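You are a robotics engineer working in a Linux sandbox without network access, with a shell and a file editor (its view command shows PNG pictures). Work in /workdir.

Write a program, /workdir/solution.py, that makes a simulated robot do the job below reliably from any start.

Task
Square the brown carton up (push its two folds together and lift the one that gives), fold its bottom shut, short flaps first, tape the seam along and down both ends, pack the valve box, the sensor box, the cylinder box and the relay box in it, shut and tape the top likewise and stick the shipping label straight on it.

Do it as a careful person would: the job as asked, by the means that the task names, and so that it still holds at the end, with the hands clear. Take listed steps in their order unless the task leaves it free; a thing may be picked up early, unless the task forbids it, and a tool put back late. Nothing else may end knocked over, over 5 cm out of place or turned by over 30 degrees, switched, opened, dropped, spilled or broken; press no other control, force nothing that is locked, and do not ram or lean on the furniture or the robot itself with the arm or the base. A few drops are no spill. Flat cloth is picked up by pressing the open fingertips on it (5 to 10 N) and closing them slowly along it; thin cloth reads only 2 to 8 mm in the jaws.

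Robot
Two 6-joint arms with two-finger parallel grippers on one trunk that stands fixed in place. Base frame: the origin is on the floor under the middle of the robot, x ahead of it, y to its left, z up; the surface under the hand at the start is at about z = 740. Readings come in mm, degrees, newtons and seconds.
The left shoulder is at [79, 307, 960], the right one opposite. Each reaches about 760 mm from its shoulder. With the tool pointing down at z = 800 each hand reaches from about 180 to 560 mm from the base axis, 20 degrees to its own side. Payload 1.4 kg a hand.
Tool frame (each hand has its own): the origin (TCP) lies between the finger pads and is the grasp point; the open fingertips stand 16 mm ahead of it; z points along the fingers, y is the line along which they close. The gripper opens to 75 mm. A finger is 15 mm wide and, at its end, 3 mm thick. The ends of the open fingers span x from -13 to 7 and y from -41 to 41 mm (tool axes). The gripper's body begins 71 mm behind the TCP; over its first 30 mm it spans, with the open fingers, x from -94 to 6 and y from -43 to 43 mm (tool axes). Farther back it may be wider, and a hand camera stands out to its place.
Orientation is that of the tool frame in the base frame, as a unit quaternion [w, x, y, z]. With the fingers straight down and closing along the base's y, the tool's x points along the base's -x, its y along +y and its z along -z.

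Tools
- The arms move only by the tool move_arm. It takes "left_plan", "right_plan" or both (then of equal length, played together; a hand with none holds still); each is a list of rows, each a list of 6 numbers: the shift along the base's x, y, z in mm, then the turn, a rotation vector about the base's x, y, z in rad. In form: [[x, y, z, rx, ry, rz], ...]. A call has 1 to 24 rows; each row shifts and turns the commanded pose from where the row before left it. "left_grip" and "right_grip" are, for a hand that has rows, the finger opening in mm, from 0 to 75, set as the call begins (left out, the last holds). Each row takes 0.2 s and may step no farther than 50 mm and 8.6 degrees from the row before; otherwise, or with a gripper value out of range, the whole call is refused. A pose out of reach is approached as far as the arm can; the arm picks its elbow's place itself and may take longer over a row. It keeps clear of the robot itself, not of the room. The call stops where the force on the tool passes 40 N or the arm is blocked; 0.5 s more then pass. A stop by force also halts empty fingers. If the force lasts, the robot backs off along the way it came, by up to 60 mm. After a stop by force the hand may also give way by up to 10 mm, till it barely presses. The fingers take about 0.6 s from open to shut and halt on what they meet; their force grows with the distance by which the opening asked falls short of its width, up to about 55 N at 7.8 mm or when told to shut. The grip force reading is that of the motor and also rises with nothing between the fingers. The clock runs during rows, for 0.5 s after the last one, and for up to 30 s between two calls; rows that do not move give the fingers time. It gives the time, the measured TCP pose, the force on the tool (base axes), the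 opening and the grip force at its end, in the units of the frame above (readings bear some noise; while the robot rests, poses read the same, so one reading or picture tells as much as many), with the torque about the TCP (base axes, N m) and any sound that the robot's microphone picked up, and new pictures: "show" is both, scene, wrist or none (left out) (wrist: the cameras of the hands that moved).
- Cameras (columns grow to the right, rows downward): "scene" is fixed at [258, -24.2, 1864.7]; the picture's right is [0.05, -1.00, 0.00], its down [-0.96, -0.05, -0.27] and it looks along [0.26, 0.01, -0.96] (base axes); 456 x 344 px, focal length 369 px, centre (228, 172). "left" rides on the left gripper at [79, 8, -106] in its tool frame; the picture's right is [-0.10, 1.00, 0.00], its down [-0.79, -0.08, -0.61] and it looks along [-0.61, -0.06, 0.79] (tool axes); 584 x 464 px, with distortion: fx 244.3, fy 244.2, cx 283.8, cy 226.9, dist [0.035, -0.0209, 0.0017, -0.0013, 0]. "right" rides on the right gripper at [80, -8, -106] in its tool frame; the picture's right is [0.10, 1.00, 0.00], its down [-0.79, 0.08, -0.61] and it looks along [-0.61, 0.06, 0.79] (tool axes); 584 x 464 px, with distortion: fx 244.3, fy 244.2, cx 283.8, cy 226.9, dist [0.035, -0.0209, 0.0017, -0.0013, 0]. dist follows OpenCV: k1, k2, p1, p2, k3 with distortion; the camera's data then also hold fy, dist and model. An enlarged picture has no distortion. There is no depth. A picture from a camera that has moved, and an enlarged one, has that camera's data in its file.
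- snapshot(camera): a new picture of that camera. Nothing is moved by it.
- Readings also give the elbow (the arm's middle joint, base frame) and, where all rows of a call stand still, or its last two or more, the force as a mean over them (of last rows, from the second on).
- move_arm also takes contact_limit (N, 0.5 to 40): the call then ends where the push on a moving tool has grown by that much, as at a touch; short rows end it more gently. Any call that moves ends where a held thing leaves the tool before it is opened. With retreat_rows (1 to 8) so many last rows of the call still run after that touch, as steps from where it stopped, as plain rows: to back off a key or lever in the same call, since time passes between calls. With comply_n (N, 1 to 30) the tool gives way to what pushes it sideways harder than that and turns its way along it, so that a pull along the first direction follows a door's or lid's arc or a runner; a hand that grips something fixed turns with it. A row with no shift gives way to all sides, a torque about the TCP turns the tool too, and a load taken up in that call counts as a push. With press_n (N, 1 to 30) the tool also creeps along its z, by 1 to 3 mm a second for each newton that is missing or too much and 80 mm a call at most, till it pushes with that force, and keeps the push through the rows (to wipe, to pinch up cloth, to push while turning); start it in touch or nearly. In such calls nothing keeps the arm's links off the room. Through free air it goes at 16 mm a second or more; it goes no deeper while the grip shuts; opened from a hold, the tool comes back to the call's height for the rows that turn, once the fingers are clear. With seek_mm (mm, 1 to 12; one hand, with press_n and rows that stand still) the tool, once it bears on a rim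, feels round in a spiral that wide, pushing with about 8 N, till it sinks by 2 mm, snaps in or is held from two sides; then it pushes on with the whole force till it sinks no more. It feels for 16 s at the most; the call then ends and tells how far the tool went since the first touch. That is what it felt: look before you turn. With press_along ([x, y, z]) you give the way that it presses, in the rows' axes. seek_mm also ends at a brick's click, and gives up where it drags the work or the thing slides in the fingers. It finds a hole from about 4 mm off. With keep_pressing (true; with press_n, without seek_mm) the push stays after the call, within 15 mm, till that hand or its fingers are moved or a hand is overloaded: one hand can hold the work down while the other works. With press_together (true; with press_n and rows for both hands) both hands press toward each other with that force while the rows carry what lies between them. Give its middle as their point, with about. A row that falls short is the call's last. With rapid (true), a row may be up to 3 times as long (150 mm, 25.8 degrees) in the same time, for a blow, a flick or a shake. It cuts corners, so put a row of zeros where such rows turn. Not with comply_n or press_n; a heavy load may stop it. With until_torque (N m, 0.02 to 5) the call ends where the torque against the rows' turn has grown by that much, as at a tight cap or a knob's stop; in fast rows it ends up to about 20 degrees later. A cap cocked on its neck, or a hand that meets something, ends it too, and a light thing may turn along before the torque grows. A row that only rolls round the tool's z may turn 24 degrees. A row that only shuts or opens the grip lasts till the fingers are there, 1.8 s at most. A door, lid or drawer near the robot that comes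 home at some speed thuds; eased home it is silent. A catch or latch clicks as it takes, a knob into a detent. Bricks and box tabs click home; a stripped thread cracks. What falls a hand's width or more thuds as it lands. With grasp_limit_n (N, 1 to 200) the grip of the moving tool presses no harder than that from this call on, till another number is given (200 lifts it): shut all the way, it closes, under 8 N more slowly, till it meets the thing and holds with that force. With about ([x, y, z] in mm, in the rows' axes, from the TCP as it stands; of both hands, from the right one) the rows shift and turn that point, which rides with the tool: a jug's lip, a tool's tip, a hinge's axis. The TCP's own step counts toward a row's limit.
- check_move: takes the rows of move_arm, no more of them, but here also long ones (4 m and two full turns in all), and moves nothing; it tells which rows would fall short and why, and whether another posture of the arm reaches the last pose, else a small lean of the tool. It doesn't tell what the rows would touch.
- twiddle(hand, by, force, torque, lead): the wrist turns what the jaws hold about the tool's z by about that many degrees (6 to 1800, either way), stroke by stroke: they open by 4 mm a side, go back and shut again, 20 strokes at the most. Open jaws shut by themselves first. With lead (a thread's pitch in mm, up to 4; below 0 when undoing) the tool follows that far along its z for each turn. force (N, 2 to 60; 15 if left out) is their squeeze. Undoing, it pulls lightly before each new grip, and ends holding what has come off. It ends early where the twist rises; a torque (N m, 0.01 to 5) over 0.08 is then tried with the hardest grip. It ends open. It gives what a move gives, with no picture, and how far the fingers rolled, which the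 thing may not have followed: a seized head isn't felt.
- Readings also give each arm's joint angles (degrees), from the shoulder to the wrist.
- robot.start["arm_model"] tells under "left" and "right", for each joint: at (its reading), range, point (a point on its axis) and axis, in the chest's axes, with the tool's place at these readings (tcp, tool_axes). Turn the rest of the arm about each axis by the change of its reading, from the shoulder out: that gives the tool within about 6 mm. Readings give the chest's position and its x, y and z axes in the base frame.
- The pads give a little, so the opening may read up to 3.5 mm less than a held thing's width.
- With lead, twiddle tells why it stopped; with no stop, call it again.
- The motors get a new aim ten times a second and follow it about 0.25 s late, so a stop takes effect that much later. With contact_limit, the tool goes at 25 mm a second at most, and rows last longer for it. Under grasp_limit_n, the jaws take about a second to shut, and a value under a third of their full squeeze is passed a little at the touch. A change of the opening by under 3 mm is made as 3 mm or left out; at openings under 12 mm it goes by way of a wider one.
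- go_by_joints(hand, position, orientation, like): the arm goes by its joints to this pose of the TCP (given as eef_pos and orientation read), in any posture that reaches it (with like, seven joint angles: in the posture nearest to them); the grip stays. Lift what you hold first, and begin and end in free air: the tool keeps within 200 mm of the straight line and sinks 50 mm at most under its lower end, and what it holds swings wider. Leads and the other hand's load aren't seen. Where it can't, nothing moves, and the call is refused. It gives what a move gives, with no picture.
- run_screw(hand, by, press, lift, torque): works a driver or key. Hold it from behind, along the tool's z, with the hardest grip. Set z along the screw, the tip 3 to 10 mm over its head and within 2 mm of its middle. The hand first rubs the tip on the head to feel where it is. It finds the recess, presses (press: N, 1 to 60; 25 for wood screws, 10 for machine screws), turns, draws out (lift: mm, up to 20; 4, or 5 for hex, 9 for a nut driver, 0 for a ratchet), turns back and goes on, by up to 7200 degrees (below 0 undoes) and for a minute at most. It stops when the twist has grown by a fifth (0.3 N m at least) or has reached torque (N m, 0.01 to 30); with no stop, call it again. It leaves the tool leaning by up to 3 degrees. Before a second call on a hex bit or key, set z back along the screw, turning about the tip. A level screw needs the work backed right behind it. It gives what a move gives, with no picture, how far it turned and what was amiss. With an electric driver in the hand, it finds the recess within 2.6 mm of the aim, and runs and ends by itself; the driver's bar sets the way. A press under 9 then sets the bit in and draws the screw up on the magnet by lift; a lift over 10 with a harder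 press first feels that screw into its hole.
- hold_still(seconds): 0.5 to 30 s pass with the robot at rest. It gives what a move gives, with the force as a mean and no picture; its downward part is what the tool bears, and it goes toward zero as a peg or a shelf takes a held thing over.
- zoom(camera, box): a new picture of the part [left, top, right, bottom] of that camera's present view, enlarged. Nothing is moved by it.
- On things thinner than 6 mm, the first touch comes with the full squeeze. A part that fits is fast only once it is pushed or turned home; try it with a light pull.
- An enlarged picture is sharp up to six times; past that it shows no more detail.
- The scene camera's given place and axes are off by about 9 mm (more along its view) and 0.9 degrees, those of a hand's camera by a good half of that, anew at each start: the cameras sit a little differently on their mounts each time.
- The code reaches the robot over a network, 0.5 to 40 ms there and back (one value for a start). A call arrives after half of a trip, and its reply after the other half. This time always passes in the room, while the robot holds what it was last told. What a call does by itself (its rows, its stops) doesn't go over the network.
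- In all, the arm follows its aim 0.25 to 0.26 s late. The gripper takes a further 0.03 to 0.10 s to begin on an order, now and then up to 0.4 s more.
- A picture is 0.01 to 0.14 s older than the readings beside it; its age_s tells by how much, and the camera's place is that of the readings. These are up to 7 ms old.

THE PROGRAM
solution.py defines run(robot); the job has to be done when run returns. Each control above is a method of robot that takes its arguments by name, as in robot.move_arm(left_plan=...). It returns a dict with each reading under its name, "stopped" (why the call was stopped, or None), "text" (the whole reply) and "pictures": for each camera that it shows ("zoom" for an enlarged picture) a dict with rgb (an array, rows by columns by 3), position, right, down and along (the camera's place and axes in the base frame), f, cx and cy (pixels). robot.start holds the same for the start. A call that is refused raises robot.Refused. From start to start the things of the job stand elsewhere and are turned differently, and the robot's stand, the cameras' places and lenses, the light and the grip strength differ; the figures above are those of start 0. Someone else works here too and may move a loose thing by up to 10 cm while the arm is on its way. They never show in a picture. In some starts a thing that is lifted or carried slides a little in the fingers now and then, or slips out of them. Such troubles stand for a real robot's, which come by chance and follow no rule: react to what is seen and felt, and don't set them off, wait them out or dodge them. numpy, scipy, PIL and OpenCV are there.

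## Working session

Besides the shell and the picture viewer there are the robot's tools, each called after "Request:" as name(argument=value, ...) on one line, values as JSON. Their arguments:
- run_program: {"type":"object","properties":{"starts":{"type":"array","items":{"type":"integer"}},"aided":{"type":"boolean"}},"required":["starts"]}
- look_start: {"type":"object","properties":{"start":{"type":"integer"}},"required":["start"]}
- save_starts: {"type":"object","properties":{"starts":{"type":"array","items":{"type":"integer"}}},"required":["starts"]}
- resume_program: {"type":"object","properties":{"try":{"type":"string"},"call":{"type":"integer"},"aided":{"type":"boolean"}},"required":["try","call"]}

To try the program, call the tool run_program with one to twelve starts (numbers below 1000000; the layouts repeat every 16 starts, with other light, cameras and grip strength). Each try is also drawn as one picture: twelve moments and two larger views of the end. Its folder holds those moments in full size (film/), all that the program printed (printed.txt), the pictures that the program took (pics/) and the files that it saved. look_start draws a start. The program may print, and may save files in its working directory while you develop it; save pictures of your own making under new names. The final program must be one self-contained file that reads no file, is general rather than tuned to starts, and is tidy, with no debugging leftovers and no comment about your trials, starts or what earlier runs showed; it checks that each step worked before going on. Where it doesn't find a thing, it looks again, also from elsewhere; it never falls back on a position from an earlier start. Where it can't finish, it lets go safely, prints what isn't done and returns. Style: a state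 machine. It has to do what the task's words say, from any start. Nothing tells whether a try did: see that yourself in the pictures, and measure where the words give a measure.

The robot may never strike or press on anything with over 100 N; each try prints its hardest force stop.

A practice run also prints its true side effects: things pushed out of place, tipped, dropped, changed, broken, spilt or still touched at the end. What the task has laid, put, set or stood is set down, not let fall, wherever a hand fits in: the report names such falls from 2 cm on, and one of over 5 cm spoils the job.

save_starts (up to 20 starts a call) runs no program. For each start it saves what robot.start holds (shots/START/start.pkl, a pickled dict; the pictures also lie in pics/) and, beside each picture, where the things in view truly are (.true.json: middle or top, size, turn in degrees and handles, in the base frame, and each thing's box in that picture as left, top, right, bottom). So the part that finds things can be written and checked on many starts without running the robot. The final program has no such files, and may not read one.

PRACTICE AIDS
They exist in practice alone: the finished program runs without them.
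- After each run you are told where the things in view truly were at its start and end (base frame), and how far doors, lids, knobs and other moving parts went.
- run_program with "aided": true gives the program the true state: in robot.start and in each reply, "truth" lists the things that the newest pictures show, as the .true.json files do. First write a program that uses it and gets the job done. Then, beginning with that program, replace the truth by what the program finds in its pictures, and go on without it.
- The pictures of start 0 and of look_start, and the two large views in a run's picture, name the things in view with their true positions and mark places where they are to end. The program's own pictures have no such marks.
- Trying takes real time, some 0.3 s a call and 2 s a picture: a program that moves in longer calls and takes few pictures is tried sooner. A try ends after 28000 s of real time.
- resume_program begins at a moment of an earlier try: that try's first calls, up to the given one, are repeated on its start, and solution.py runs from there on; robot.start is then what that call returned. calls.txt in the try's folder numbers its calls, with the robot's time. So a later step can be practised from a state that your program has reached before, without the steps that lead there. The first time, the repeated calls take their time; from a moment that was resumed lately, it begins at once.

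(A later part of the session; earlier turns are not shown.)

```bash
cd /workdir && cat src/b_arms.py src/d_room.py
```

```text
from a_geometry import *
# ---------------------------------------------------------------- the arms

SIDE = {"left": 1.0, "right": -1.0}
OTHER = {"left": "right", "right": "left"}
NOMINAL_BASE = {hand: vec(60, 300 * side, 960) for hand, side in SIDE.items()}
BASE = dict(NOMINAL_BASE)  # set right as the cameras learn where the arms truly stand
Q_LOW = rad([-148, -88, 2, -88, 2, -118])
Q_HIGH = rad([173, 118, 175, 88, 178, 118])
UPPER, FORE, FORE_BEND, WRIST = 264.0, np.hypot(245, 60), np.arctan2(60, 245), 74.0
TCP_OFFSET = vec(44, 0, 166.3)
TOOL_AT_ZERO = ry(np.pi / 2)
TIP = vec(0, 0, 16)
STIFFNESS = vec(80, 80, 80, 10, 10, 10)  # N m per rad
FRICTION_LAG = rad([0.2, 0.75, 0.65, 0.62, 0.44, 0.4])


def chain(hand, q):
    """Elbow, two wrist points and the tool pose for six joint angles."""
    s = SIDE[hand]
    R = rz(-s * q[0])
    shoulder = BASE[hand] + 20 * R[:, 0]
    R = R @ ry(q[1])
    elbow = shoulder + UPPER * R[:, 2]
    R = R @ ry(q[2] - np.pi / 2)
    wrist = elbow + R @ vec(245, 0, 60)
    R = R @ ry(q[3])
    knuckle = wrist + WRIST * R[:, 0]
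    R = R @ rz(s * (q[4] - np.pi / 2)) @ rx(-s * q[5]) @ TOOL_AT_ZERO
    return elbow, wrist, knuckle, pose(knuckle + R @ TCP_OFFSET, R)


def fk(hand, q):
    return chain(hand, q)[-1]


def ik(hand, T):
    """Joint angles for a tool pose, and their distance (rad) from the nearest limit; below 0 is out of reach."""
    s = SIDE[hand]
    w = T[:3, 3] - T[:3, :3] @ TCP_OFFSET - BASE[hand]
    swing = heading(w)
    M = rz(-swing) @ T[:3, :3] @ TOOL_AT_ZERO.T
    pitch = wrap(np.arctan2(-M[2, 0], M[0, 0]) - np.pi / 2) + np.pi / 2
    yaw = np.arcsin(min(1, max(-1, M[1, 0])))
    roll = np.arctan2(-M[1, 2], M[1, 1])
    r = np.hypot(w[0], w[1]) - 20 - WRIST * np.cos(pitch)
    z = w[2] + WRIST * np.sin(pitch)
    c = (r * r + z * z - UPPER ** 2 - FORE ** 2) / (2 * UPPER * FORE)
    bend = np.arccos(min(1, max(-1, c)))
    lean = np.arctan2(r, z) - np.arctan2(FORE * np.sin(bend), UPPER + FORE * np.cos(bend))
    elbow = bend + FORE_BEND
    q = vec(-s * swing, lean, elbow, pitch - lean - elbow + np.pi / 2, np.pi / 2 + s * yaw, -s * roll)
    return q, min((q - Q_LOW).min(), (Q_HIGH - q).min(), 0.5 * (bend - 0.25) if c < 1 else 0.875 - c)


def joint_twists(hand, q):
    """How the hand moves (shift of the origin, turn) per rad of each joint."""
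    s = SIDE[hand]
    elbow, wrist, knuckle, T = chain(hand, q)
    base, R = BASE[hand], rz(-s * q[0])
    axes = [-s * UP, R[:, 1], R[:, 1], R[:, 1], s * cross(knuckle - wrist, R[:, 1]) / WRIST, -s * T[:3, 2]]
    return np.hstack([np.cross([base, base + 20 * R[:, 0], elbow, wrist, knuckle, knuckle], axes), axes]).T


def jacobian(hand, q, point):
    """Motion (mm per rad of each joint) of a point given in the tool frame."""
    twists = joint_twists(hand, q)
    return twists[:3] + np.cross(twists[3:].T, apply(fk(hand, q), point)).T


def fingertips(p, z, x=None, y=None):
    """The tool pose that has the fingertips at p."""
    return frame(p, z, x, y) @ pose(-TIP)


class Push(NamedTuple):
    """A tool pose, with the force that a point of the tool is to exert there."""
    pose: np.ndarray
    force: np.ndarray = ZERO
    at: np.ndarray = TIP


def as_push(goal):
    return goal if isinstance(goal, Push) else Push(goal)


def placed(W, way):
    return [Push(W @ goal.pose, W[:3, :3] @ goal.force, goal.at) for goal in map(as_push, way)]


class Arms:
    """Drives the soft arms, allowing for their joints' offsets, give and friction."""

    def __init__(self, robot):
        BASE.update(NOMINAL_BASE)
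        self.robot = robot
        self.offset = {h: np.zeros(6) for h in SIDE}
        self.lead = {h: np.zeros(6) for h in SIDE}
        self.weight = {h: (0.0, ZERO) for h in SIDE}
        self.reply = robot.start
        self.sent, self.goal = {}, {}
        for hand in SIDE:
            self.start_afresh(hand)

    def reading(self, hand):
        w, x, y, z = self.reply[hand + "_orientation"]
        return pose(self.reply[hand + "_eef_pos"], Rotation.from_quat([x, y, z, w]).as_matrix())

    def angles(self, hand):
        return rad(np.delete(self.reply[hand + "_joint angles"], 2))

    def q(self, hand):
        return self.angles(hand) + self.offset[hand]

    def now(self, hand):
        return fk(hand, self.q(hand))

    def tip(self, hand):
        return apply(self.now(hand), TIP)

    def opening(self, hand):
        return self.reply[hand + "_opening"]

    def pinching(self, hand):
        return self.opening(hand) > 1 and self.reply[hand + "_finger_force"] > 5

    def aim(self, hand):
        return self.goal[hand].pose

    def lag(self, hand):
        """What the hand's working point falls short of its goal."""
        goal = self.goal[hand]
        return apply(goal.pose, goal.at) - apply(self.now(hand), goal.at)

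    def start_afresh(self, hand):
        """Takes it that the hand, free of outside force, has got to where it was told."""
        self.sent[hand] = ik(hand, shifted(self.reading(hand), BASE[hand] - NOMINAL_BASE[hand]))[0] + self.lead[hand]
        self.ease(hand)

    def line_up(self, hand):
        """In free air: tells the arm its goal outright, since after a stop it is not known just what it holds to."""
        q = self.command(hand, self.goal[hand])
        T = shifted(fk(hand, q), NOMINAL_BASE[hand] - BASE[hand])
        orientation = np.roll(Rotation.from_matrix(T[:3, :3]).as_quat(), 1)
        with contextlib.suppress(self.robot.Refused):
            self.reply = self.robot.go_by_joints(hand=hand, position=T[:3, 3].tolist(), orientation=orientation.tolist(),
                                                 like=np.insert(deg(q), 2, 0).tolist())
            self.sent[hand] = q

    def ease(self, hand):
        self.goal[hand] = Push(self.now(hand))

    def give(self, hand, q, force, at):
        """How far the joints give under that force."""
        return jacobian(hand, q, at).T @ force / 1000 / STIFFNESS

    def sag(self, hand, q):
        """How far (mm) its load draws the hand from where it is told to be; at about 50 the robot takes the arm for blocked."""
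        newtons, at = self.weight[hand]
        return norm(jacobian(hand, q, ZERO) @ self.give(hand, q, newtons * UP, at))

    def allowance(self, hand, q):
        newtons, at = self.weight[hand]
        return self.give(hand, q, newtons * UP, at) + self.lead[hand] - self.offset[hand]

    def exerted(self, hand, at=TIP):
        """The force that this point of the tool exerts, from how far the joints have given."""
        q = self.q(hand)
        given = self.sent[hand] - self.allowance(hand, q) - q
        return np.linalg.lstsq(np.array([self.give(hand, q, e, at) / FRICTION_LAG for e in np.eye(3)]).T, given / FRICTION_LAG, rcond=None)[0]

    def command(self, hand, goal):
        """The joint angles to ask for, so that the tool gets to the goal."""
        q, margin = ik(hand, goal.pose)
        before, margin_before = ik(hand, self.aim(hand))
        require(margin > min(margin_before, 0) - 0.05, f"the {hand} arm cannot reach")
        self.lead[hand] = np.clip(self.lead[hand] + 8 * (q - before), -FRICTION_LAG, FRICTION_LAG)
        self.goal[hand] = goal
        q = np.clip(q + self.give(hand, q, goal.force, goal.at) + self.allowance(hand, q), Q_LOW, Q_HIGH)
        q[2] = max(q[2], FORE_BEND + 0.2)
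        return q

    def play(self, paths, grip=None, rapid=False, **options):
        """Plays goals, a row for each, both hands in step."""
        limit = (90, 24) if rapid else (49, 8.4)
        rows = {h: [] for h in paths}
        sent, kept = dict(self.sent), (dict(self.goal), dict(self.lead))
        try:
            for k in range(max(map(len, paths.values()))):
                asked = {h: self.command(h, as_push(path[min(k, len(path) - 1)])) for h, path in paths.items()}
                legs = {h: (fk(h, sent[h]), fk(h, asked[h])) for h in paths}
                n = len(fractions(max(span(*leg, *limit) for leg in legs.values())))
                for h, (A, B) in legs.items():
                    rows[h] += [(np.r_[B[:3, 3] - A[:3, 3], turn_between(A, B)] / n).tolist()] * n
                sent.update(asked)
        except Trouble:
            self.goal, self.lead = kept
            raise
        self.sent = sent
        options.update({h + "_grip": float(opening) for h, opening in (grip or {}).items()}, **({"rapid": True} if rapid else {}))
        self.heard = ""
        for first in range(0, max(map(len, rows.values())), 24):
            self.reply = self.robot.move_arm(**{h + "_plan": r[first:first + 24] for h, r in rows.items()}, **options)
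            text = self.reply["text"]
            self.heard += "".join(line for line in text.splitlines() if line.startswith("heard"))
            if self.reply["stopped"] or "out of reach" in text:
                for hand in paths:
                    self.lead[hand] = np.zeros(6)
                    self.start_afresh(hand)
                raise Trouble(f"the arm was stopped ({self.reply['stopped'] or 'out of reach'})")

    def move(self, goals, mm=30, degrees=6, **options):
        """Moves straight through the goals, by about that much a row."""
        goals = {h: [as_push(g) for g in (way if isinstance(way, list) else [way])] for h, way in goals.items()}
        paths = {h: [self.goal[h]] for h in goals}
        for k in range(max(map(len, goals.values()))):
            legs = {h: (paths[h][-1], way[min(k, len(way) - 1)]) for h, way in goals.items()}
            steps = max(max(span(a.pose, b.pose, mm, degrees), norm(b.force - a.force) / 6) for a, b in legs.values())
            for h, (a, b) in legs.items():
                at = b.at if b.force.any() else a.at
                paths[h] += [Push(blend(a.pose, b.pose, t), a.force + t * (b.force - a.force), at) for t in fractions(steps)[:-1]] + [b]
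        self.play({h: path[1:] for h, path in paths.items()}, **options)

    def grip(self, hand, opening, newtons=200):
        self.play({hand: [self.goal[hand]]}, {hand: opening}, grasp_limit_n=newtons)
        return self.opening(hand)

    def wait(self, seconds=0.5):
        self.reply = self.robot.hold_still(seconds=seconds)
from c_things import *
# ---------------------------------------------------------------- keeping clear of things

# The hand as balls (x, y, z, radius) in the tool frame.
FINGER = np.array([[2, 1, 12, 4], [-7, 1, 12, 4], [0, 1, -5, 6], [-20, 1, -5, 6], [-3, 4, -26, 9], [-38, 4, -28, 9]]
                  + [[x, 7, -56, 14] for x in (-8, -45, -80)], float)
PALM = np.array([[x, y, -80, 15] for x in (-8, -44, -80) for y in (-29, 29)]
                + [[-44, 0, -105, 30], [-44, 0, -135, 30], [-44, 0, -166, 33],
                   [12, 0, -124, 8], [32, 0, -124, 8], [54, 0, -124, 8], [86, 0, -121, 19]], float)
FOREARM = np.array([[245, 0, 60, 42], [195, 0, 60, 42], [145, 0, 60, 38], [95, 0, 60, 42]]
                   + [[x, y, z, 48] for x, z in ((40, 45), (0, 0)) for y in (-18, 18)], float)
SHOULDER = np.array([[0, 0, 10, 75], [0, 0, -45, 70]], float)
SWEEP = vec(450, 450, 400, 250, 180, 120)  # mm that the hand moves per rad of each joint


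def arm_balls(hand, q, opening):
    """The arm as balls; those of the fingers come first."""
    elbow, wrist, knuckle, T = chain(hand, q)
    finger = FINGER + vec(0, opening / 2, 0, 0)
    balls = np.vstack([finger, finger * vec(1, -1, 1, 1), PALM])
    balls[:, :3] = apply(T, balls[:, :3])
    forearm = pose(elbow, rz(-SIDE[hand] * q[0]) @ ry(q[1] + q[2] - np.pi / 2))
    motor = knuckle + 68 * cross(knuckle - wrist, forearm[:3, 1]) / WRIST
    upper_arm = [[*(elbow + t * (BASE[hand] - elbow)), 40] for t in (0.3, 0.6, 0.9)]
    return np.vstack([balls, [*motor, 38], moved_balls(forearm, FOREARM), upper_arm])


def moved_balls(T, balls):
    return np.column_stack([apply(T, balls[:, :3]), balls[:, 3]])


def ball_gap(a, b):
    return (norm(a[:, None, :3] - b[None, :, :3], axis=2) - a[:, None, 3] - b[None, :, 3]).min()


def shoulder_gap(hand, balls):
    """How far these balls of an arm stay from the other arm's shoulder."""
    return ball_gap(balls, moved_balls(pose(BASE[OTHER[hand]]), SHOULDER))


def block_gaps(poses, halves, balls):
    """The distance of each ball (columns) from each block (rows)."""
    d = np.abs((balls[None, :, :3] - poses[:, None, :3, 3]) @ poses[:, :3, :3]) - halves[:, None]
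    return norm(np.maximum(d, 0), axis=2) + np.minimum(d.max(2), 0) - balls[:, 3]


class Room:
    """Blocks (name, pose, half sizes) to keep clear of; the fingers may touch those named in touch."""

    def __init__(self, blocks, touch=(), ignore=()):
        self.names, poses, halves = zip(*(b for b in blocks if not b[0].startswith(ignore)))
        self.poses, self.halves = np.array(poses), np.array(halves)
        self.touched = [k for k, name in enumerate(self.names) if name.startswith(touch)]

    def gaps(self, balls):
        gaps = block_gaps(self.poses, self.halves, balls)
        gaps[self.touched, :2 * len(FINGER)] = np.inf
        return gaps.min(1)

    def gap(self, balls):
        return self.gaps(balls).min()


class Stroke(NamedTuple):
    """Something for the hands to do: make turns any of the (cost, ...) options into their ways in the work frame.

    load is what the hand carries, as balls in the tool frame; rest holds the balls of the other arm if that is at work too;
    blocks are those to keep clear of besides the world's.
    """
    what: str
    frame: np.ndarray
    options: list
    make: Callable
    grip: dict
    touch: tuple = ()
    ignore: tuple = ()
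    load: np.ndarray = np.zeros((0, 4))
    rest: tuple = ()
    blocks: tuple = ()

    def ways(self, option=()):
        return {hand: placed(self.frame, way) for hand, way in self.make(*option).items()}

    def balls(self, hand, q):
        balls = arm_balls(hand, q, self.grip.get(hand, 45))
        return np.vstack([balls, moved_balls(fk(hand, q), self.load)]) if len(self.load) else balls

    def swept(self, option=()):
        return np.vstack([self.balls(hand, ik(hand, goal.pose)[0]) for hand, way in self.ways(option).items() for goal in way])


class Mover:
    """Chooses and drives paths that are in reach and clear of the room and of the other arm."""

    def __init__(self, arms, world):
        self.arms, self.world = arms, world
        self.shapes = {thing.name: thing.balls() for thing in world.things}
        self.dice = np.random.default_rng(0)

    def balls(self, hand, q=None, opening=None):
        q = self.arms.q(hand) if q is None else q
        balls = arm_balls(hand, q, self.arms.opening(hand) if opening is None else opening)
        load = self.world.held(hand)
        return np.vstack([balls, moved_balls(fk(hand, q) @ load.grasp, self.shapes[load.name])]) if load else balls

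    def room(self, stroke, ignore=()):
        return Room([*self.world.blocks(), *stroke.blocks], stroke.touch, stroke.ignore + ignore)

    def slack(self, stroke, option, room, enough=-np.inf):
        """The least room (mm) for the arms in a stroke; a degree short of a joint's limit counts as 2 mm."""
        ways = stroke.ways(option)
        least, joints = np.inf, {h: [] for h in ways}
        for hand, way in ways.items():
            for goal in way:
                q, margin = ik(hand, goal.pose)
                joints[hand].append(q)
                least = min(least, 2 * deg(margin) - (30 if margin < 0 else 0))
                if least < enough:
                    return least
        for k in range(max(map(len, ways.values()))):
            both = [stroke.balls(h, qs[min(k, len(qs) - 1)]) for h, qs in joints.items()]
            least = min(least, *map(room.gap, both), *map(shoulder_gap, ways, both))
            if len(both) + len(stroke.rest) == 2:
                least = min(least, ball_gap(*both, *stroke.rest) - 10)
            if least < enough:
                break
        return least

    def best(self, stroke, need=0.0, plenty=20.0, ignore=()):
        """The stroke's option that leaves the most room less its cost; None if none leaves enough."""
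        room = self.room(stroke, ignore)
        top, chosen = -np.inf, None
        for cost, *option in sorted(stroke.options, key=lambda o: o[0]):
            if plenty - cost <= top:
                break
            slack = self.slack(stroke, option, room, max(top + cost, need))
            if slack >= need and min(slack, plenty) - cost > top:
                top, chosen = min(slack, plenty) - cost, option
        return chosen

    def can(self, stroke, need=5.0, ignore=()):
        return self.best(stroke, need, need, ignore=ignore) is not None

    def choose(self, stroke):
        for need in (5, -4):
            if (chosen := self.best(stroke, need)) is not None:
                return chosen
        raise Trouble(f"no clear way to {stroke.what}")

    def low_parts(self, stroke, ignore):
        """Blocks round those parts of the arms that come near the table in a stroke."""
        balls = stroke.swept(self.best(stroke, -np.inf, ignore=ignore))
        return [("arm", pose(ball[:3]), np.full(3, ball[3] + 8)) for ball in balls if ball[2] - ball[3] < TABLE + 50]

    def leeway(self, hand, q, balls):
        """How well (like mm of room) a load stays over the table, and near enough to be borne."""
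        return ((balls[0, 0] - self.world.near) / 3, 4 * (45 - self.arms.sag(hand, q))) if self.world.held(hand) else (np.inf, np.inf)

    def route(self, goals, room, openings, margin):
        """Joint waypoints (hands by joints) that take these hands to their goals together with that much room, or None."""
        hands = list(goals)
        rest = [self.balls(h) for h in SIDE if h not in goals]
        first = np.array([ik(h, self.arms.aim(h))[0] for h in hands])
        last = np.array([ik(h, goals[h])[0] for h in hands])

        def room_at(qs):
            both = [self.balls(h, q, openings.get(h)) for h, q in zip(hands, qs)]
            apart = min(ball_gap(*both, *rest) - 10, *map(shoulder_gap, hands, both))
            leeway = [self.leeway(h, q, balls) for h, q, balls in zip(hands, qs, both)]
            return np.column_stack([[[*room.gaps(balls), apart] for balls in both], leeway]), np.array([balls[0, :3] for balls in both])

        ends = [room_at(first), room_at(last)]

        def clear(a, b):
            for t in self.dice.permutation(fractions(np.abs((b - a) * SWEEP).sum(1).max() / margin + 1)):
                gaps, tips = room_at(a + t * (b - a))
                wanted = margin
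                for end_gaps, end_tips in ends:
                    wanted = np.minimum(wanted, np.minimum(end_gaps - 3, 0.7 * end_gaps) + 0.15 * norm(tips - end_tips, axis=1, keepdims=True))
                if (gaps < wanted).any():
                    return False
            return True

        def near(qs, spread):
            found = []
            for hand, q in zip(hands, qs):
                T = fk(hand, q)
                shift = self.dice.normal(0, spread / 2, 3) + self.dice.uniform(0, spread) * UP - self.dice.uniform(0, spread) * T[:3, 2]
                found.append(ik(hand, shifted(T, shift))[0] + self.dice.normal(0, spread / 500, 6) * vec(0, 0, 0, 1, 1, 1))
            return np.clip(found, Q_LOW + vec(0.1, 0.1, 0.75, 0.1, 0.15, 0.1), Q_HIGH - 0.15)

        if clear(first, last):
            return [first, last]
        for spread in (50, 100, 160, 240, 320)[:5 if rest else 2]:
            ways = [[first, near(first + t * (last - first), spread), last] for t in self.dice.uniform(0, 1, 25)]
            ways += [[first, near(first, spread), near(last, spread), last] for _ in range(45 if rest else 10)]
            for way in sorted(ways, key=lambda w: norm(np.diff(w, axis=0) * SWEEP, axis=2).sum()):
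                if all(clear(a, b) for a, b in zip(way, way[1:])):
                    return way
        return None

    def travel(self, goals, grip=None):
        """Takes the hands through free air to their goals, together if that is clear, else in turn; jaws shut first and open last."""
        grip = grip or {}
        goals = {h: T for h, T in goals.items() if h in grip or span(T, self.arms.aim(h), 1, 1) > 1}
        require(all(ik(h, T)[1] > -0.02 for h, T in goals.items()), "a hand's goal is out of reach")
        room = Room(self.world.blocks())
        wider = {h: opening for h, opening in grip.items() if opening > self.arms.opening(h) + 3}
        narrower = {h: opening for h, opening in grip.items() if h not in wider}
        while goals:
            in_turn = sorted(goals, key=lambda h: -ball_gap(self.balls(h, ik(h, goals[h])[0]), self.balls(OTHER[h])))
            for margin, hands in itertools.product((25, 16, 12, 9), dict.fromkeys([tuple(goals), *((h,) for h in in_turn)])):
                way = self.route({h: goals[h] for h in hands}, room, narrower, margin)
                if way is not None:
                    break
            require(way is not None, "no clear route for the arm")
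            self.drive(hands, way, {h: narrower[h] for h in hands if h in narrower})
            goals = {h: T for h, T in goals.items() if h not in hands}
        if wider:
            self.arms.play({h: [self.arms.aim(h)] for h in wider}, wider)

    def drive(self, hands, way, grip):
        loaded = any(map(self.world.held, hands))
        pace = (40, 7.5) if loaded else (60, 15)
        paths = {h: [] for h in hands}
        for a, b in zip(way, way[1:]):
            marks = [[fk(h, q) for h, q in zip(hands, a + t * (b - a))] for t in np.linspace(0, 1, 5)]
            steps = sum(max(span(A, B, *pace) for A, B in zip(u, v)) for u, v in zip(marks, marks[1:]))
            for t in fractions(steps + 0.7):
                for h, q in zip(hands, a + (t - 0.1 * np.sin(2 * np.pi * t)) * (b - a)):
                    paths[h].append(fk(h, q))
        self.arms.play(paths, grip, rapid=not loaded)
```

```bash
cd /workdir && cat src/f_eyes.py
```

```text
from e_strokes import *
# ---------------------------------------------------------------- pictures

# A colour's range of hue (degrees) and its least saturation; brown takes in the tape's orange.
HUES = {"brown": (15, 46, 0.22), "orange": (20, 42, 0.5), "yellow": (36, 62, 0.2), "red": (-20, 14, 0.35),
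        "green": (95, 160, 0.13), "blue": (200, 240, 0.1)}
COLOURS = [*HUES, "white", "pale", "dark", ""]
WARM = COLOURS.index("orange")  # the colours up to this one do not show against each other
BARE_TABLE = np.array([[x, y, TABLE] for x in range(380, 600, 12) for y in range(-700, 190, 12)])
ARM_GROUPS = [range(0, 9), range(9, 18), range(18, 27), range(27, 31), (26, 31, 32), range(32, 38), range(36, 40), range(38, 43)]
HIDDEN = -1


def sample(image, pixels, *layer, order=1, outside=0):
    return ndimage.map_coordinates(image, np.broadcast_arrays(*layer, pixels[..., 1], pixels[..., 0]), order=order, cval=outside)


def circle(n):
    return np.array([[np.cos(a), np.sin(a)] for a in 2 * np.pi * fractions(n)])


@functools.cache
def wireframe(half, drum):
    """Points along a part's edges, each with the normals of the two faces that meet there."""
    ring = circle(24) if drum else itertools.product((-1, 1), repeat=2)
    hull, rows = ConvexHull([vec(*xy, z) * half for xy in ring for z in (-1, 1)]), []
    for (face, k), neighbour in np.ndenumerate(hull.neighbors):
        a, b = hull.equations[[face, neighbour], :3]
        p, q = hull.points[np.delete(hull.simplices[face], k)]
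        if face < neighbour and a @ b < 0.999 and norm(q - p) > 2:
            steps = fractions(norm(q - p) / 7)
            rows += [[p + t * (q - p), a, b] for t in steps - steps[0] / 2]
    return hull.points, *np.array(rows).transpose(1, 0, 2)


class Rim(NamedTuple):
    """Points of an outline: their part and colour, their place and the way out, in the room and in the picture."""
    part: np.ndarray
    colour: np.ndarray
    point: np.ndarray
    out: np.ndarray
    pixel: np.ndarray
    normal: np.ndarray
    scale: np.ndarray


class View:
    """A picture freed of distortion, with a map for each colour."""

    def __init__(self, camera, picture, arms, greys):
        self.camera = camera
        self.joints = {hand: (arms.angles(hand), arms.opening(hand)) for hand in SIDE}
        self.f = vec(picture["f"], picture.get("fy", picture["f"]))
        self.centre = vec(picture["cx"], picture["cy"]) - 0.5
        self.T = frame(picture["position"], picture["along"], x=vec(*picture["right"]))
        rgb = picture["rgb"].astype(np.float32) + 8
        if "dist" in picture:
            rgb = cv2.undistort(rgb, np.vstack([np.column_stack([np.diag(self.f), self.centre]), UP]), vec(*picture["dist"]))
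        self.blank = ndimage.binary_dilation(rgb[..., 1] < 8, iterations=3, border_value=1)
        greys[camera] = self.table_grey(rgb, greys.get(camera, vec(140, 140, 133)))
        self.rgb = np.float32(rgb / greys[camera])
        hue, saturation, self.light = cv2.split(cv2.cvtColor(cv2.GaussianBlur(self.rgb, (0, 0), 0.6), cv2.COLOR_RGB2HSV))
        maps = {"pale": (self.light > 0.5) & (saturation < 0.17), "dark": (self.light < 0.68) & (saturation < 0.3)}
        maps["white"] = np.clip((self.light - 1.04) / 0.28, 0, 1.3) * maps["pale"]
        for colour, (low, high, least) in HUES.items():
            maps[colour] = ((hue - low) % 360 < high - low) & (saturation > least)
        maps["blue"] &= saturation * np.maximum(self.light, 0.57) > 0.17  # glare makes it pale
        for colour in ("yellow", "green", "blue"):
            maps[colour] = np.maximum(maps[colour], 0.5 * maps["white"])
        lettering = np.ones((2 * round(self.f[0] / (70 if camera in SIDE else 330)) + 1,) * 2)
        self.maps = np.array([cv2.morphologyEx(np.float32(maps[colour]), cv2.MORPH_CLOSE, lettering) for colour in COLOURS[:-1]])

    def table_grey(self, rgb, before):
        """The colour of the bare table in this picture; if too little of it shows, it has the tint of all that looks grey."""
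        everything = rgb[::8, ::8].reshape(-1, 3) / before
        everything = np.vstack([np.ones(3), everything[np.ptp(everything, axis=1) < 0.3 * everything[:, 1]]])
        grey = before * np.median(everything / everything[:, 1:2], axis=0)
        table = sample(rgb.transpose(2, 0, 1), self.project(BARE_TABLE)[0][:, None], np.arange(3), order=0) / grey
        table = table[(table[:, 1] > 0.67) & (np.ptp(table, axis=1) < 0.2 * table[:, 1])]
        return grey * np.median(table, axis=0) if len(table) > 60 else grey

    def project(self, points):
        """Their pixels and depths."""
        local = (points - self.T[:3, 3]) @ self.T[:3, :3]
        return local[..., :2] / np.maximum(local[..., 2:], 1) * self.f + self.centre, local[..., 2]

    def paint(self, canvas, points, value, radii=None):
        """Fills the outline of these points, or of balls round them."""
        pixels, depths = self.project(points)
        ahead = depths > (15 if radii is None else radii + 12)
        if radii is not None:
            pixels = pixels[:, None] + circle(8) * (radii * self.f[0] / np.maximum(depths, 1))[:, None, None]
        if ahead.any():
            cv2.fillConvexPoly(canvas, cv2.convexHull(np.int32(16 * pixels[ahead].reshape(-1, 2))), int(value), shift=4)

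    def hidden(self, offsets):
        """Where the picture shows nothing, or an arm."""
        canvas = np.zeros(self.blank.shape, np.uint8)
        self.paint(canvas, apply(CHEST[1], wireframe(tuple(CHEST[2]), False)[1]), 1)
        for hand, (q, opening) in self.joints.items():
            balls = arm_balls(hand, q + offsets[hand], opening)
            for group in ARM_GROUPS[:3 if hand == self.camera else None]:
                self.paint(canvas, balls[group, :3], 1, balls[group, 3] + (1 if hand == self.camera else 5))
        return (canvas > 0) | self.blank | (cv2.dilate(canvas, np.ones((61, 61))) * self.maps[-1] * (self.camera in SIDE) > 0)

    def outlines(self, things, hidden):
        """The part of each thing's outline that should show."""
        canvas, eye, rims = np.full(hidden.shape, len(COLOURS), np.int16), self.T[:3, 3], {}
        for number, thing in enumerate(sorted(things, key=lambda t: -norm(t.p - eye)), 1):
            rows = []
            for k, part in sorted(enumerate(thing.parts()), key=lambda p: -norm(apply(thing.T, p[1].pose[:3, 3]) - eye)):
                T, colour = thing.T @ part.pose, COLOURS.index(part.colour)
                corners, points, a, b = wireframe(tuple(part.half), part.drum)
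                self.paint(canvas, apply(T, np.vstack([corners, points])), 16 * number + max(colour, WARM))
                rays = points - apply(inv(T), eye)
                on = ((rays * a).sum(1) * (rays * b).sum(1) < 0) & bool(part.colour)
                out = np.abs((rays * b).sum(1))[on, None] * a[on] + np.abs((rays * a).sum(1))[on, None] * b[on]
                rows.append((np.full(len(out), k), np.full(len(out), colour), apply(T, points[on]), out @ T[:3, :3].T))
            rims[thing] = number, self.rim(*map(np.concatenate, zip(*rows)))
        canvas[hidden] = HIDDEN
        for thing, (number, rim) in rims.items():
            inside, outside = (sample(canvas, rim.pixel + d * rim.normal, order=0, outside=HIDDEN) for d in (-2.5, 2.5))
            own = np.maximum(rim.colour, WARM)
            shows = (inside == 16 * number + own) & (outside % 16 != own) & (outside != HIDDEN)
            shows &= (rim.scale > 0) & (rim.point[:, 2] < TABLE + thing.stands_out_to)
            rims[thing] = Rim(*(column[shows] for column in rim))
        return rims

    def rim(self, part, colour, point, out):
        out = out / norm(out, axis=1, keepdims=True)
        pixel, depth = self.project(point)
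        normal = out @ self.T[:3, :2]
        length = norm(normal, axis=1)
        return Rim(part, colour, point, out, pixel, normal / length[:, None], self.f[0] / depth / length)

    def misses(self, rim, reach):
        """How many pixels farther out than each point its colour ends; nan where it does not within reach."""
        steps = np.arange(-int(reach.max()) - 3, int(reach.max()) + 4)
        profiles = sample(self.maps, rim.pixel[:, None] + steps[:, None] * rim.normal[:, None], rim.colour[:, None])
        drops = ndimage.correlate1d(profiles, vec(1, 1, 1, 0, -1, -1, -1) / 3) * (np.abs(steps) <= reach[:, None])
        best = (drops * (1 - 0.25 * (steps / reach[:, None]) ** 2)).argmax(1)
        across = rim.pixel[:, None] + (steps[best, None] + np.arange(-3, 4))[..., None] * rim.normal[:, None]
        changes = (np.diff(sample(self.rgb.transpose(2, 0, 1), across[:, :, None], np.arange(3)), axis=1) ** 2).sum(2) + 1e-9
        return np.where(drops.max(1) > 0.4, steps[best] + changes @ np.arange(-2.5, 3) / changes.sum(1), np.nan)

    def matches(self, thing, places, hidden):
        """The best of the places in each region for each shape and turn of the thing, led by how well it fits."""
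        maps, eye = np.where(hidden, np.nan, self.maps), self.T[:3, 3]
        far = ndimage.distance_transform_edt(~(maps[COLOURS.index(thing.parts()[0].colour)] > 0.7))
        pixels, depths = self.project(places)
        places = places[sample(far, pixels, order=0, outside=1e4) * np.abs(depths) / self.f[0] < 2 * thing.grain + thing.hollow]
        regions = np.round((places - thing.p) / max(0.3 * (eye[2] - TABLE), 140)) @ (1, 100, 0)
        for region in (places[regions == number] for number in np.unique(regions)):
            middle, centred = region.mean(0), copy.copy(self)
            centred.T, centred.f = frame(eye, middle - eye, x=AHEAD), vec(0.6, 0.6) * norm(middle - eye)
            centred.centre = vec(*hidden.shape[::-1]) / 2
            for (cost, shape), turn in itertools.product(thing.shapes(), thing.turns):
                twin = shape.at(pose(middle + (shape.p - middle) * UP, rz(rad(turn)) @ shape.T[:3, :3]))
                rim = centred.outlines([twin], np.zeros_like(hidden))[twin]
                rim = Rim(*(column[::len(column) // 50 + 1] for column in rim))
                points = (region - middle)[:, None] + rim.point
                inside, outside = (sample(maps, self.project(points + d * rim.out)[0], rim.colour, order=0, outside=np.nan)
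                                   for d in np.outer((-1, 1), thing.grain * np.resize((0.6, 1.2), len(rim.part)))[..., None])
                scores = np.nan_to_num(inside - outside - 0.2).sum(1) / max(len(rim.part), 1) - cost
                yield scores.max(), twin.at(shifted(twin.T, region[scores.argmax()] - middle))

    def find_fingertips(self, tool):
        """The fingertips that stand out in a hand's own picture: their places on the tool and their pixels."""
        tips = {side: vec(7, side * (self.joints[self.camera][1] / 2 + 1.5), 16) for side in (1, -1)}
        pixels = {side: self.project(apply(tool, tip))[0] for side, tip in tips.items()}
        drawn, found = np.full(self.light.shape, 255, np.uint8), []
        for side, pixel in pixels.items():
            wedge = np.array([[-1.5, 0.7], [1.5, 0.7], [13, 18], [-5, 18]]) * (side, 1) * self.f / 244
            cv2.fillConvexPoly(drawn, np.int32(16 * (pixel + wedge)), 0, cv2.LINE_AA, 4)
        for side, (u, v) in ((side, np.int32(pixel)) for side, pixel in pixels.items()):
            match = cv2.matchTemplate(np.minimum(self.light[v - 34:v + 35, u - 34:u + 35], 0.9), np.float32(drawn[v - 10:v + 11, u - 10:u + 11]), cv2.TM_CCOEFF_NORMED)
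            _, likeness, _, place = cv2.minMaxLoc(match)
            if likeness > 0.88:
                found.append((tips[side], pixels[side] + place - 24))
        return found


# ---------------------------------------------------------------- finding things

def own_twists(T):
    """How a body moves (shift of the origin, turn) when it shifts along and turns about its own axes."""
    R = T[:3, :3]
    return np.block([[R, np.cross(T[:3, 3], R.T).T], [np.zeros((3, 3)), R]])


def nudged(T, step):
    return T @ pose(step[:3], rot(step[3:]))


class Eyes:
    """Fits the things' outlines to the pictures; a Kalman filter also learns how the cameras sit and how the joints misread."""

    def __init__(self, robot, arms, world):
        self.robot, self.arms, self.world, self.greys = robot, arms, world, {}
        first = {camera: View(camera, picture, arms, self.greys) for camera, picture in robot.start["pictures"].items()}
        self.mount = {camera: inv(arms.now(camera)) @ view.T if camera in SIDE else view.T for camera, view in first.items()}
        self.overview, self.unused = first["scene"], [first[hand] for hand in SIDE]
        self.latest, self.agreement = {}, {}
        sizes = {**dict.fromkeys(first, 6), "left arm": 9, "right arm": 9, **{t.name: 6 + len(t.angles) for t in world.things}}
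        self.slot = {name: slice(end - size, end) for (name, size), end in zip(sizes.items(), np.cumsum(list(sizes.values())))}
        self.cov = np.eye(sum(sizes.values()))
        self.doubt("scene", np.diag(vec(7, 7, 14, *rad([0.7] * 3)) ** 2))
        for hand in SIDE:
            self.doubt(hand, np.diag(vec(3.5, 3.5, 6, *rad([0.45] * 3)) ** 2))
            A = np.diag(vec(*rad([0.6, 0.6, 0.6, 2.5, 2.5, 2.5]), 3, 3, 3))
            A[6:, :6] = -jacobian(hand, rad([0, 25, 90, 65, 90, 0]), ZERO) @ A[:6, :6]  # joints are off by degrees, yet the TCP only by millimetres
            self.doubt(hand + " arm", A @ A.T)

    def doubt(self, name, cov):
        slot = self.slot[name]
        self.cov[slot], self.cov[:, slot] = 0, 0
        self.cov[slot, slot] = cov

    def loosen(self, thing):
        """Allows for the thing having slid on the table or in the fingers."""
        if thing.hand:
            R, spread = thing.grasp[:3, :3], vec(4, 0.7, 4, *rad([thing.flop, 4, 1]))
        else:
            thing.T = thing.at_rest()
            R, spread = thing.T[:3, :3], vec(15, 15, 0.8, *rad([0.5, 0.5, 8]))
        A = block_diag(R.T * spread[:3], R.T * spread[3:], np.diag(thing.play()))
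        self.doubt(thing.name, A @ A.T)

    # ---- taking pictures

    def scene_view(self, things):
        """The whole scene, or the part round these things enlarged."""
        if not things:
            self.overview = View("scene", self.robot.snapshot(camera="scene")["pictures"]["scene"], self.arms, self.greys)
            return self.overview
        size = vec(*self.overview.light.shape[::-1])
        pixels, depths = self.overview.project(np.array([thing.p for thing in things]))
        half = size * min(((np.ptp(pixels, axis=0) + 500 * self.overview.f / depths.mean()) / size).max(), 1) / 2
        middle = np.clip((pixels.min(0) + pixels.max(0)) / 2, half, size - half)
        reply = self.robot.zoom(camera="scene", box=[round(x) for x in (*(middle - half), *(middle + half))])
        return View("scene", reply["pictures"]["zoom"], self.arms, self.greys)

    def hand_view(self, hand):
        return View(hand, self.robot.snapshot(camera=hand)["pictures"][hand], self.arms, self.greys)

    def tool(self, view):
        return fk(view.camera, view.joints[view.camera][0] + self.arms.offset[view.camera]) if view.camera in SIDE else pose()

    def place(self, views):
        """Puts the cameras and the held things where they are now believed to be."""
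        for view in views:
            view.T = self.tool(view) @ self.mount[view.camera]
        for thing in self.world.things:
            if thing.hand:
                thing.T = self.arms.now(thing.hand) @ thing.grasp

    # ---- fitting

    def twists(self, view, name, T, hand):
        """How a body moves with each number of the filter's state."""
        twists = np.zeros((6, len(self.cov)))
        twists[:, self.slot[name]][:, :6] = own_twists(T)
        if hand in SIDE:
            twists[:, self.slot[hand + " arm"]] = np.hstack([joint_twists(hand, view.joints[hand][0] + self.arms.offset[hand]), np.eye(6, 3)])
        return twists

    def slopes(self, view, rim, twists, thing=None):
        """How many pixels each point of a rim moves out with each number of the filter's state."""
        slopes = np.hstack([rim.out, np.cross(rim.point, rim.out)]) @ (twists - self.twists(view, view.camera, view.T, view.camera))
        if thing and len(thing.angles):
            before = np.array([inv(thing.T @ part.pose) for part in thing.parts()])
            for k, change in enumerate(0.001 * np.eye(len(thing.angles))):
                twin = thing.bent(change)
                moves = (twin.T @ np.array([part.pose for part in twin.parts()]) @ before - np.eye(4))[rim.part, :3] / 0.001
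                slopes[:, self.slot[thing.name].start + 6 + k] = np.einsum("ni,nij,nj->n", rim.out, moves, np.insert(rim.point, 3, 1, axis=1))
        return slopes * rim.scale[:, None]

    def measure(self, view, tips, things, reach):
        """Slopes, misses and noise (pixels) of each thing's outline and of the fingertips."""
        for thing, rim in view.outlines(things, view.hidden(self.arms.offset)).items():
            if len(rim.part) > 3:
                slopes = self.slopes(view, rim, self.twists(view, thing.name, thing.T, thing.hand), thing)
                noise = np.hypot(0.8, 0.8 * rim.scale)
                likely = 3 * np.sqrt(((slopes @ self.cov) * slopes).sum(1))
                yield thing, slopes, view.misses(rim, 3 * noise + np.minimum(likely, reach)), noise
        for tip, pixel in tips:
            point = apply(self.tool(view), tip)
            rim = view.rim(None, None, np.array([point] * 2), np.cross(point - view.T[:3, 3], view.T[:3, :2].T))
            twists = self.twists(view, view.camera, np.zeros((4, 4)), view.camera)
            yield None, self.slopes(view, rim, twists), ((pixel - rim.pixel) * rim.normal).sum(1), np.full(2, 1.5)

    def shift(self, step):
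        for camera, mount in self.mount.items():
            self.mount[camera] = nudged(mount, step[self.slot[camera]])
        for hand in SIDE:
            self.arms.offset[hand] = self.arms.offset[hand] + step[self.slot[hand + " arm"]][:6]
            BASE[hand] = BASE[hand] + step[self.slot[hand + " arm"]][6:]
        for thing in self.world.known():
            own = step[self.slot[thing.name]]
            if thing.hand:
                thing.grasp = nudged(thing.grasp, own[:6])
            thing.become(thing.at(nudged(thing.T, own[:6])).bent(own[6:]))

    def fit(self, views, things, keep=True):
        """Gives the things whose outlines disagree with the pictures; the fit is kept only if there are none."""
        prior, moved = np.linalg.inv(self.cov), np.zeros(len(self.cov))
        self.place(views)
        tips = [view.find_fingertips(self.tool(view)) if view.camera in SIDE else [] for view in views]
        for reach in (28, 20, 14, 9, 5, 3, 1, 0):
            weights, pull, seen, agreed = prior.copy(), -prior @ moved, Counter(), Counter()
            for view, found in zip(views, tips):
                for thing, slopes, misses, noise in self.measure(view, found, things, reach):
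                    good, misses = np.isfinite(misses), np.nan_to_num(misses)
                    weight = good * min(1, 12 / max(good.sum(), 1)) / ((noise + reach / 4) ** 2 + misses ** 2 / 2)
                    weights += slopes.T * weight @ slopes
                    pull += slopes.T * weight @ misses
                    seen[thing] += len(good)
                    agreed[thing] += good.sum()
            step = np.linalg.solve(weights, pull)
            moved += step
            self.shift(step)
            self.place(views)
        self.tally = {thing.name: (agreed[thing], seen[thing]) for thing in things if seen[thing]}
        self.agreement = {thing: (agreed[thing] + 3) / (seen[thing] + 4) for thing in things}
        refuted = [thing for thing in things if agreed[thing] < 0.6 * seen[thing] - 5]
        if refuted or not keep:
            self.shift(-moved)
            self.place(views)
        else:
            self.cov = np.linalg.inv(weights)
        return refuted

    # ---- searching

    def search(self, thing, views, reach):
        """Tries the thing at every place within reach and every turn; takes the best if it is good enough."""
        start = thing.at(thing.at_rest())
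        grid = np.array([[x, y, start.p[2]] for x in np.arange(*thing.range_x, thing.grain) for y in np.arange(-850, 450, thing.grain)])
        grid = grid[(norm(grid - start.p, axis=1) < reach) & self.world.before_board(grid)]
        others = Room(self.world.blocks(), ignore=(thing.name, "table"))
        grid = grid[thing.dropped | (block_gaps(others.poses, others.halves, np.insert(grid, 3, 0, axis=1)).min(0) > 0)]
        tries = (found for view in views for found in view.matches(start, grid, view.hidden(self.arms.offset)))
        score, twin = max(tries, key=lambda found: found[0], default=(0, None))
        self.score = score
        if score > 0.34:
            thing.become(twin)
        return score > 0.34

    def perched(self, thing):
        """The fallen thing on the table, on a box and on the feeder, each looking the same to the scene camera."""
        ray = self.overview.T[:3, 3] - thing.p
        for perch in (0, 32, 2 * Feeder.height):
            twin = thing.at(shifted(thing.T, (perch - thing.perch) * ray / ray[2]))
            twin.perch = perch
            yield twin

    def can_lie(self, thing):
        room = Room(self.world.blocks(), ignore=(thing.name, "carton"))
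        return room.gap(vec(*thing.p, 8)[None]) > 0 > room.gap(vec(*(thing.p - (thing.height + 8) * UP), 4)[None])

    def reconsider(self, thing, views, reach):
        """Takes the guess at the thing's shape and place, or at how it sits in the fingers, that agrees best with the pictures."""
        def merit(cost, guess):
            thing.become(guess.at(guess.T))
            self.loosen(thing)
            self.fit(views, self.world.known(), keep=False)
            return self.agreement[thing] - cost
        believed = thing.at(thing.T)
        guesses = [(-0.03, believed), *(believed.slipped() if thing.hand else believed.shapes())]
        if not thing.hand and self.search(thing, views, reach):
            guesses.append((0.03, thing.at(thing.T)))
        best = max(guesses, key=lambda guess: merit(*guess))[1]
        if thing.dropped and not thing.hand:
            best = max(self.perched(best), key=lambda guess: merit(0.05 * (guess.perch != best.perch) - 0.3 * self.can_lie(guess), guess))
        thing.become(best)
        self.loosen(thing)

    def look(self, things, hands=(), everywhere=False):
        """Looks with the scene camera and these hands' cameras; gives those of the things that it does not find."""
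        if hands:
            self.arms.wait()
        self.place([self.overview])
        views = [self.scene_view(() if everywhere else things), *map(self.hand_view, hands)]
        self.place(views)
        self.latest = {view.camera: view for view in views}
        for hand in SIDE:
            slot = self.slot[hand + " arm"]
            self.cov[slot, slot] += np.diag(vec(*rad([0.1, 0.1, 0.1, 0.3, 0.3, 0.3]), 0.3, 0.3, 0.3) ** 2)
        missing = [thing for thing in things if thing.T is None and not self.search(thing, views, np.inf)]
        found, searched, reach = [thing for thing in things if thing not in missing], set(), np.inf if everywhere else 160
        for thing in found:
            self.loosen(thing)
        self.fit(views, self.world.known(), keep=False)
        for thing in [thing for thing in found if self.agreement[thing] < 0.82 or thing.dropped and not thing.hand]:
            self.reconsider(thing, views, reach)
        while refuted := self.fit(views + self.unused, [thing for thing in self.world.known() if thing not in missing]):
            for thing in refuted:
                if thing.hand or thing in searched or not self.search(thing, views, reach):
                    missing.append(thing)
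                searched.add(thing)
                self.loosen(thing)
        self.unused = []
        return [thing for thing in things if thing in missing]

    def find_table(self):
        """Finds the bright rim at the table's near and left edges, and the board at its back."""
        view, world = self.overview, self.world

        def edge(lines, inward):
            outside, *inside = (sample(view.light, view.project(lines + d * inward)[0], outside=np.nan) for d in (-6, 5, 20, 35))
            return lines[np.nan_to_num(np.clip(np.min(inside, axis=0) - outside, 0, 0.5)).mean(1).argmax(), 0]
        world.near = edge(np.array([[[x, y, TABLE] for y in range(-650, 190, 10)] for x in range(160, 420, 3)]), AHEAD)[0]
        world.left = edge(np.array([[[world.near + x, y, TABLE] for x in range(20, 400, 10)] for y in range(170, 450, 3)]), -LEFTWARD)[1]
        world.board.T = None
        return self.search(world.board, [view], np.inf)

    def share(self, camera, colour, points):
        """How much of that colour these points (in the frame of the carton's lid) show in the camera's last picture."""
        view = self.latest[camera]
        shown = np.where(view.hidden(self.arms.offset), np.nan, np.minimum(view.maps[COLOURS.index(colour)], 1))
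        values = sample(shown, view.project(apply(self.world.carton.lid(), points))[0], order=0, outside=np.nan)
        return np.nansum(values, axis=-1) / np.maximum(np.isfinite(values).sum(-1), values.shape[-1] / 2)

    def find_packed(self, box):
        """Finds a packed box's top in the right hand's last picture, near where it was put; tells whether it is there."""
        def cover(alongs, acrosses):
            tops = apply(box.stowed, np.array([vec(*xy, 1) for xy in itertools.product(alongs, acrosses)]) * box.half)
            return self.share("right", box.colour.replace("white", "pale"), shifts[:, None] + tops)
        shifts = np.array([[a, b, 0] for a in range(-40, 41, 2) for b in range(-44, 45, 2)])
        inside = cover(np.linspace(-0.97, 0.97, 16), np.linspace(-0.9, 0.9, 6))
        best = (inside - cover((-1.12, -1.04, 1.04, 1.12), (-0.5, 0.5)) / 3 - norm(shifts, axis=1) / 1000).argmax()
        if inside[best] > 0.4:
            box.stowed = shifted(box.stowed, shifts[best])
        self.score = inside[best]
        return inside[best] > 0.4

    def bare(self, camera, points):
        """How many of these points on the tape's way show in the camera's last picture, neither redder nor glossier than the card beside them."""
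        view = self.latest[camera]
        hidden = view.hidden(self.arms.offset)

        def mean(channel, acrosses):
            pixels = view.project(apply(self.world.carton.lid(), np.array(points)[:, None] + np.outer(acrosses, NEAR)))[0]
            return np.ma.masked_invalid(sample(np.where(hidden, np.nan, np.log(view.rgb[..., channel] + 0.01)), pixels, outside=np.nan)).mean(1)
        red, green = (mean(k, [*range(-17, -6, 2), *range(7, 18, 2)]) - mean(k, [*range(-42, -31, 2), *range(32, 43, 2)]) for k in (0, 1))
        self.score = np.ma.concatenate([red - green, red])
        return ((red - green < 0.04) & (red < 0.15)).filled(False).sum()

    def tape_on_seam(self):
        return self.bare("scene", [(along, 0, 0) for along in range(-100, 101, 20)]) < 2

    def tape_on_end(self, hand):
        return not self.bare(hand, [(SIDE[hand] * END, 0, -down) for down in (13, 30, 48)])
```

```bash
cd /workdir && W=230 ./ctx 091_29 45 12 1
```

```text
awk: fatal: cannot open file `/workdir/runs/091_29/log.txt' for reading: No such file or directory
awk: fatal: cannot open file `/workdir/runs/091_29/log.txt' for reading: No such file or directory
```

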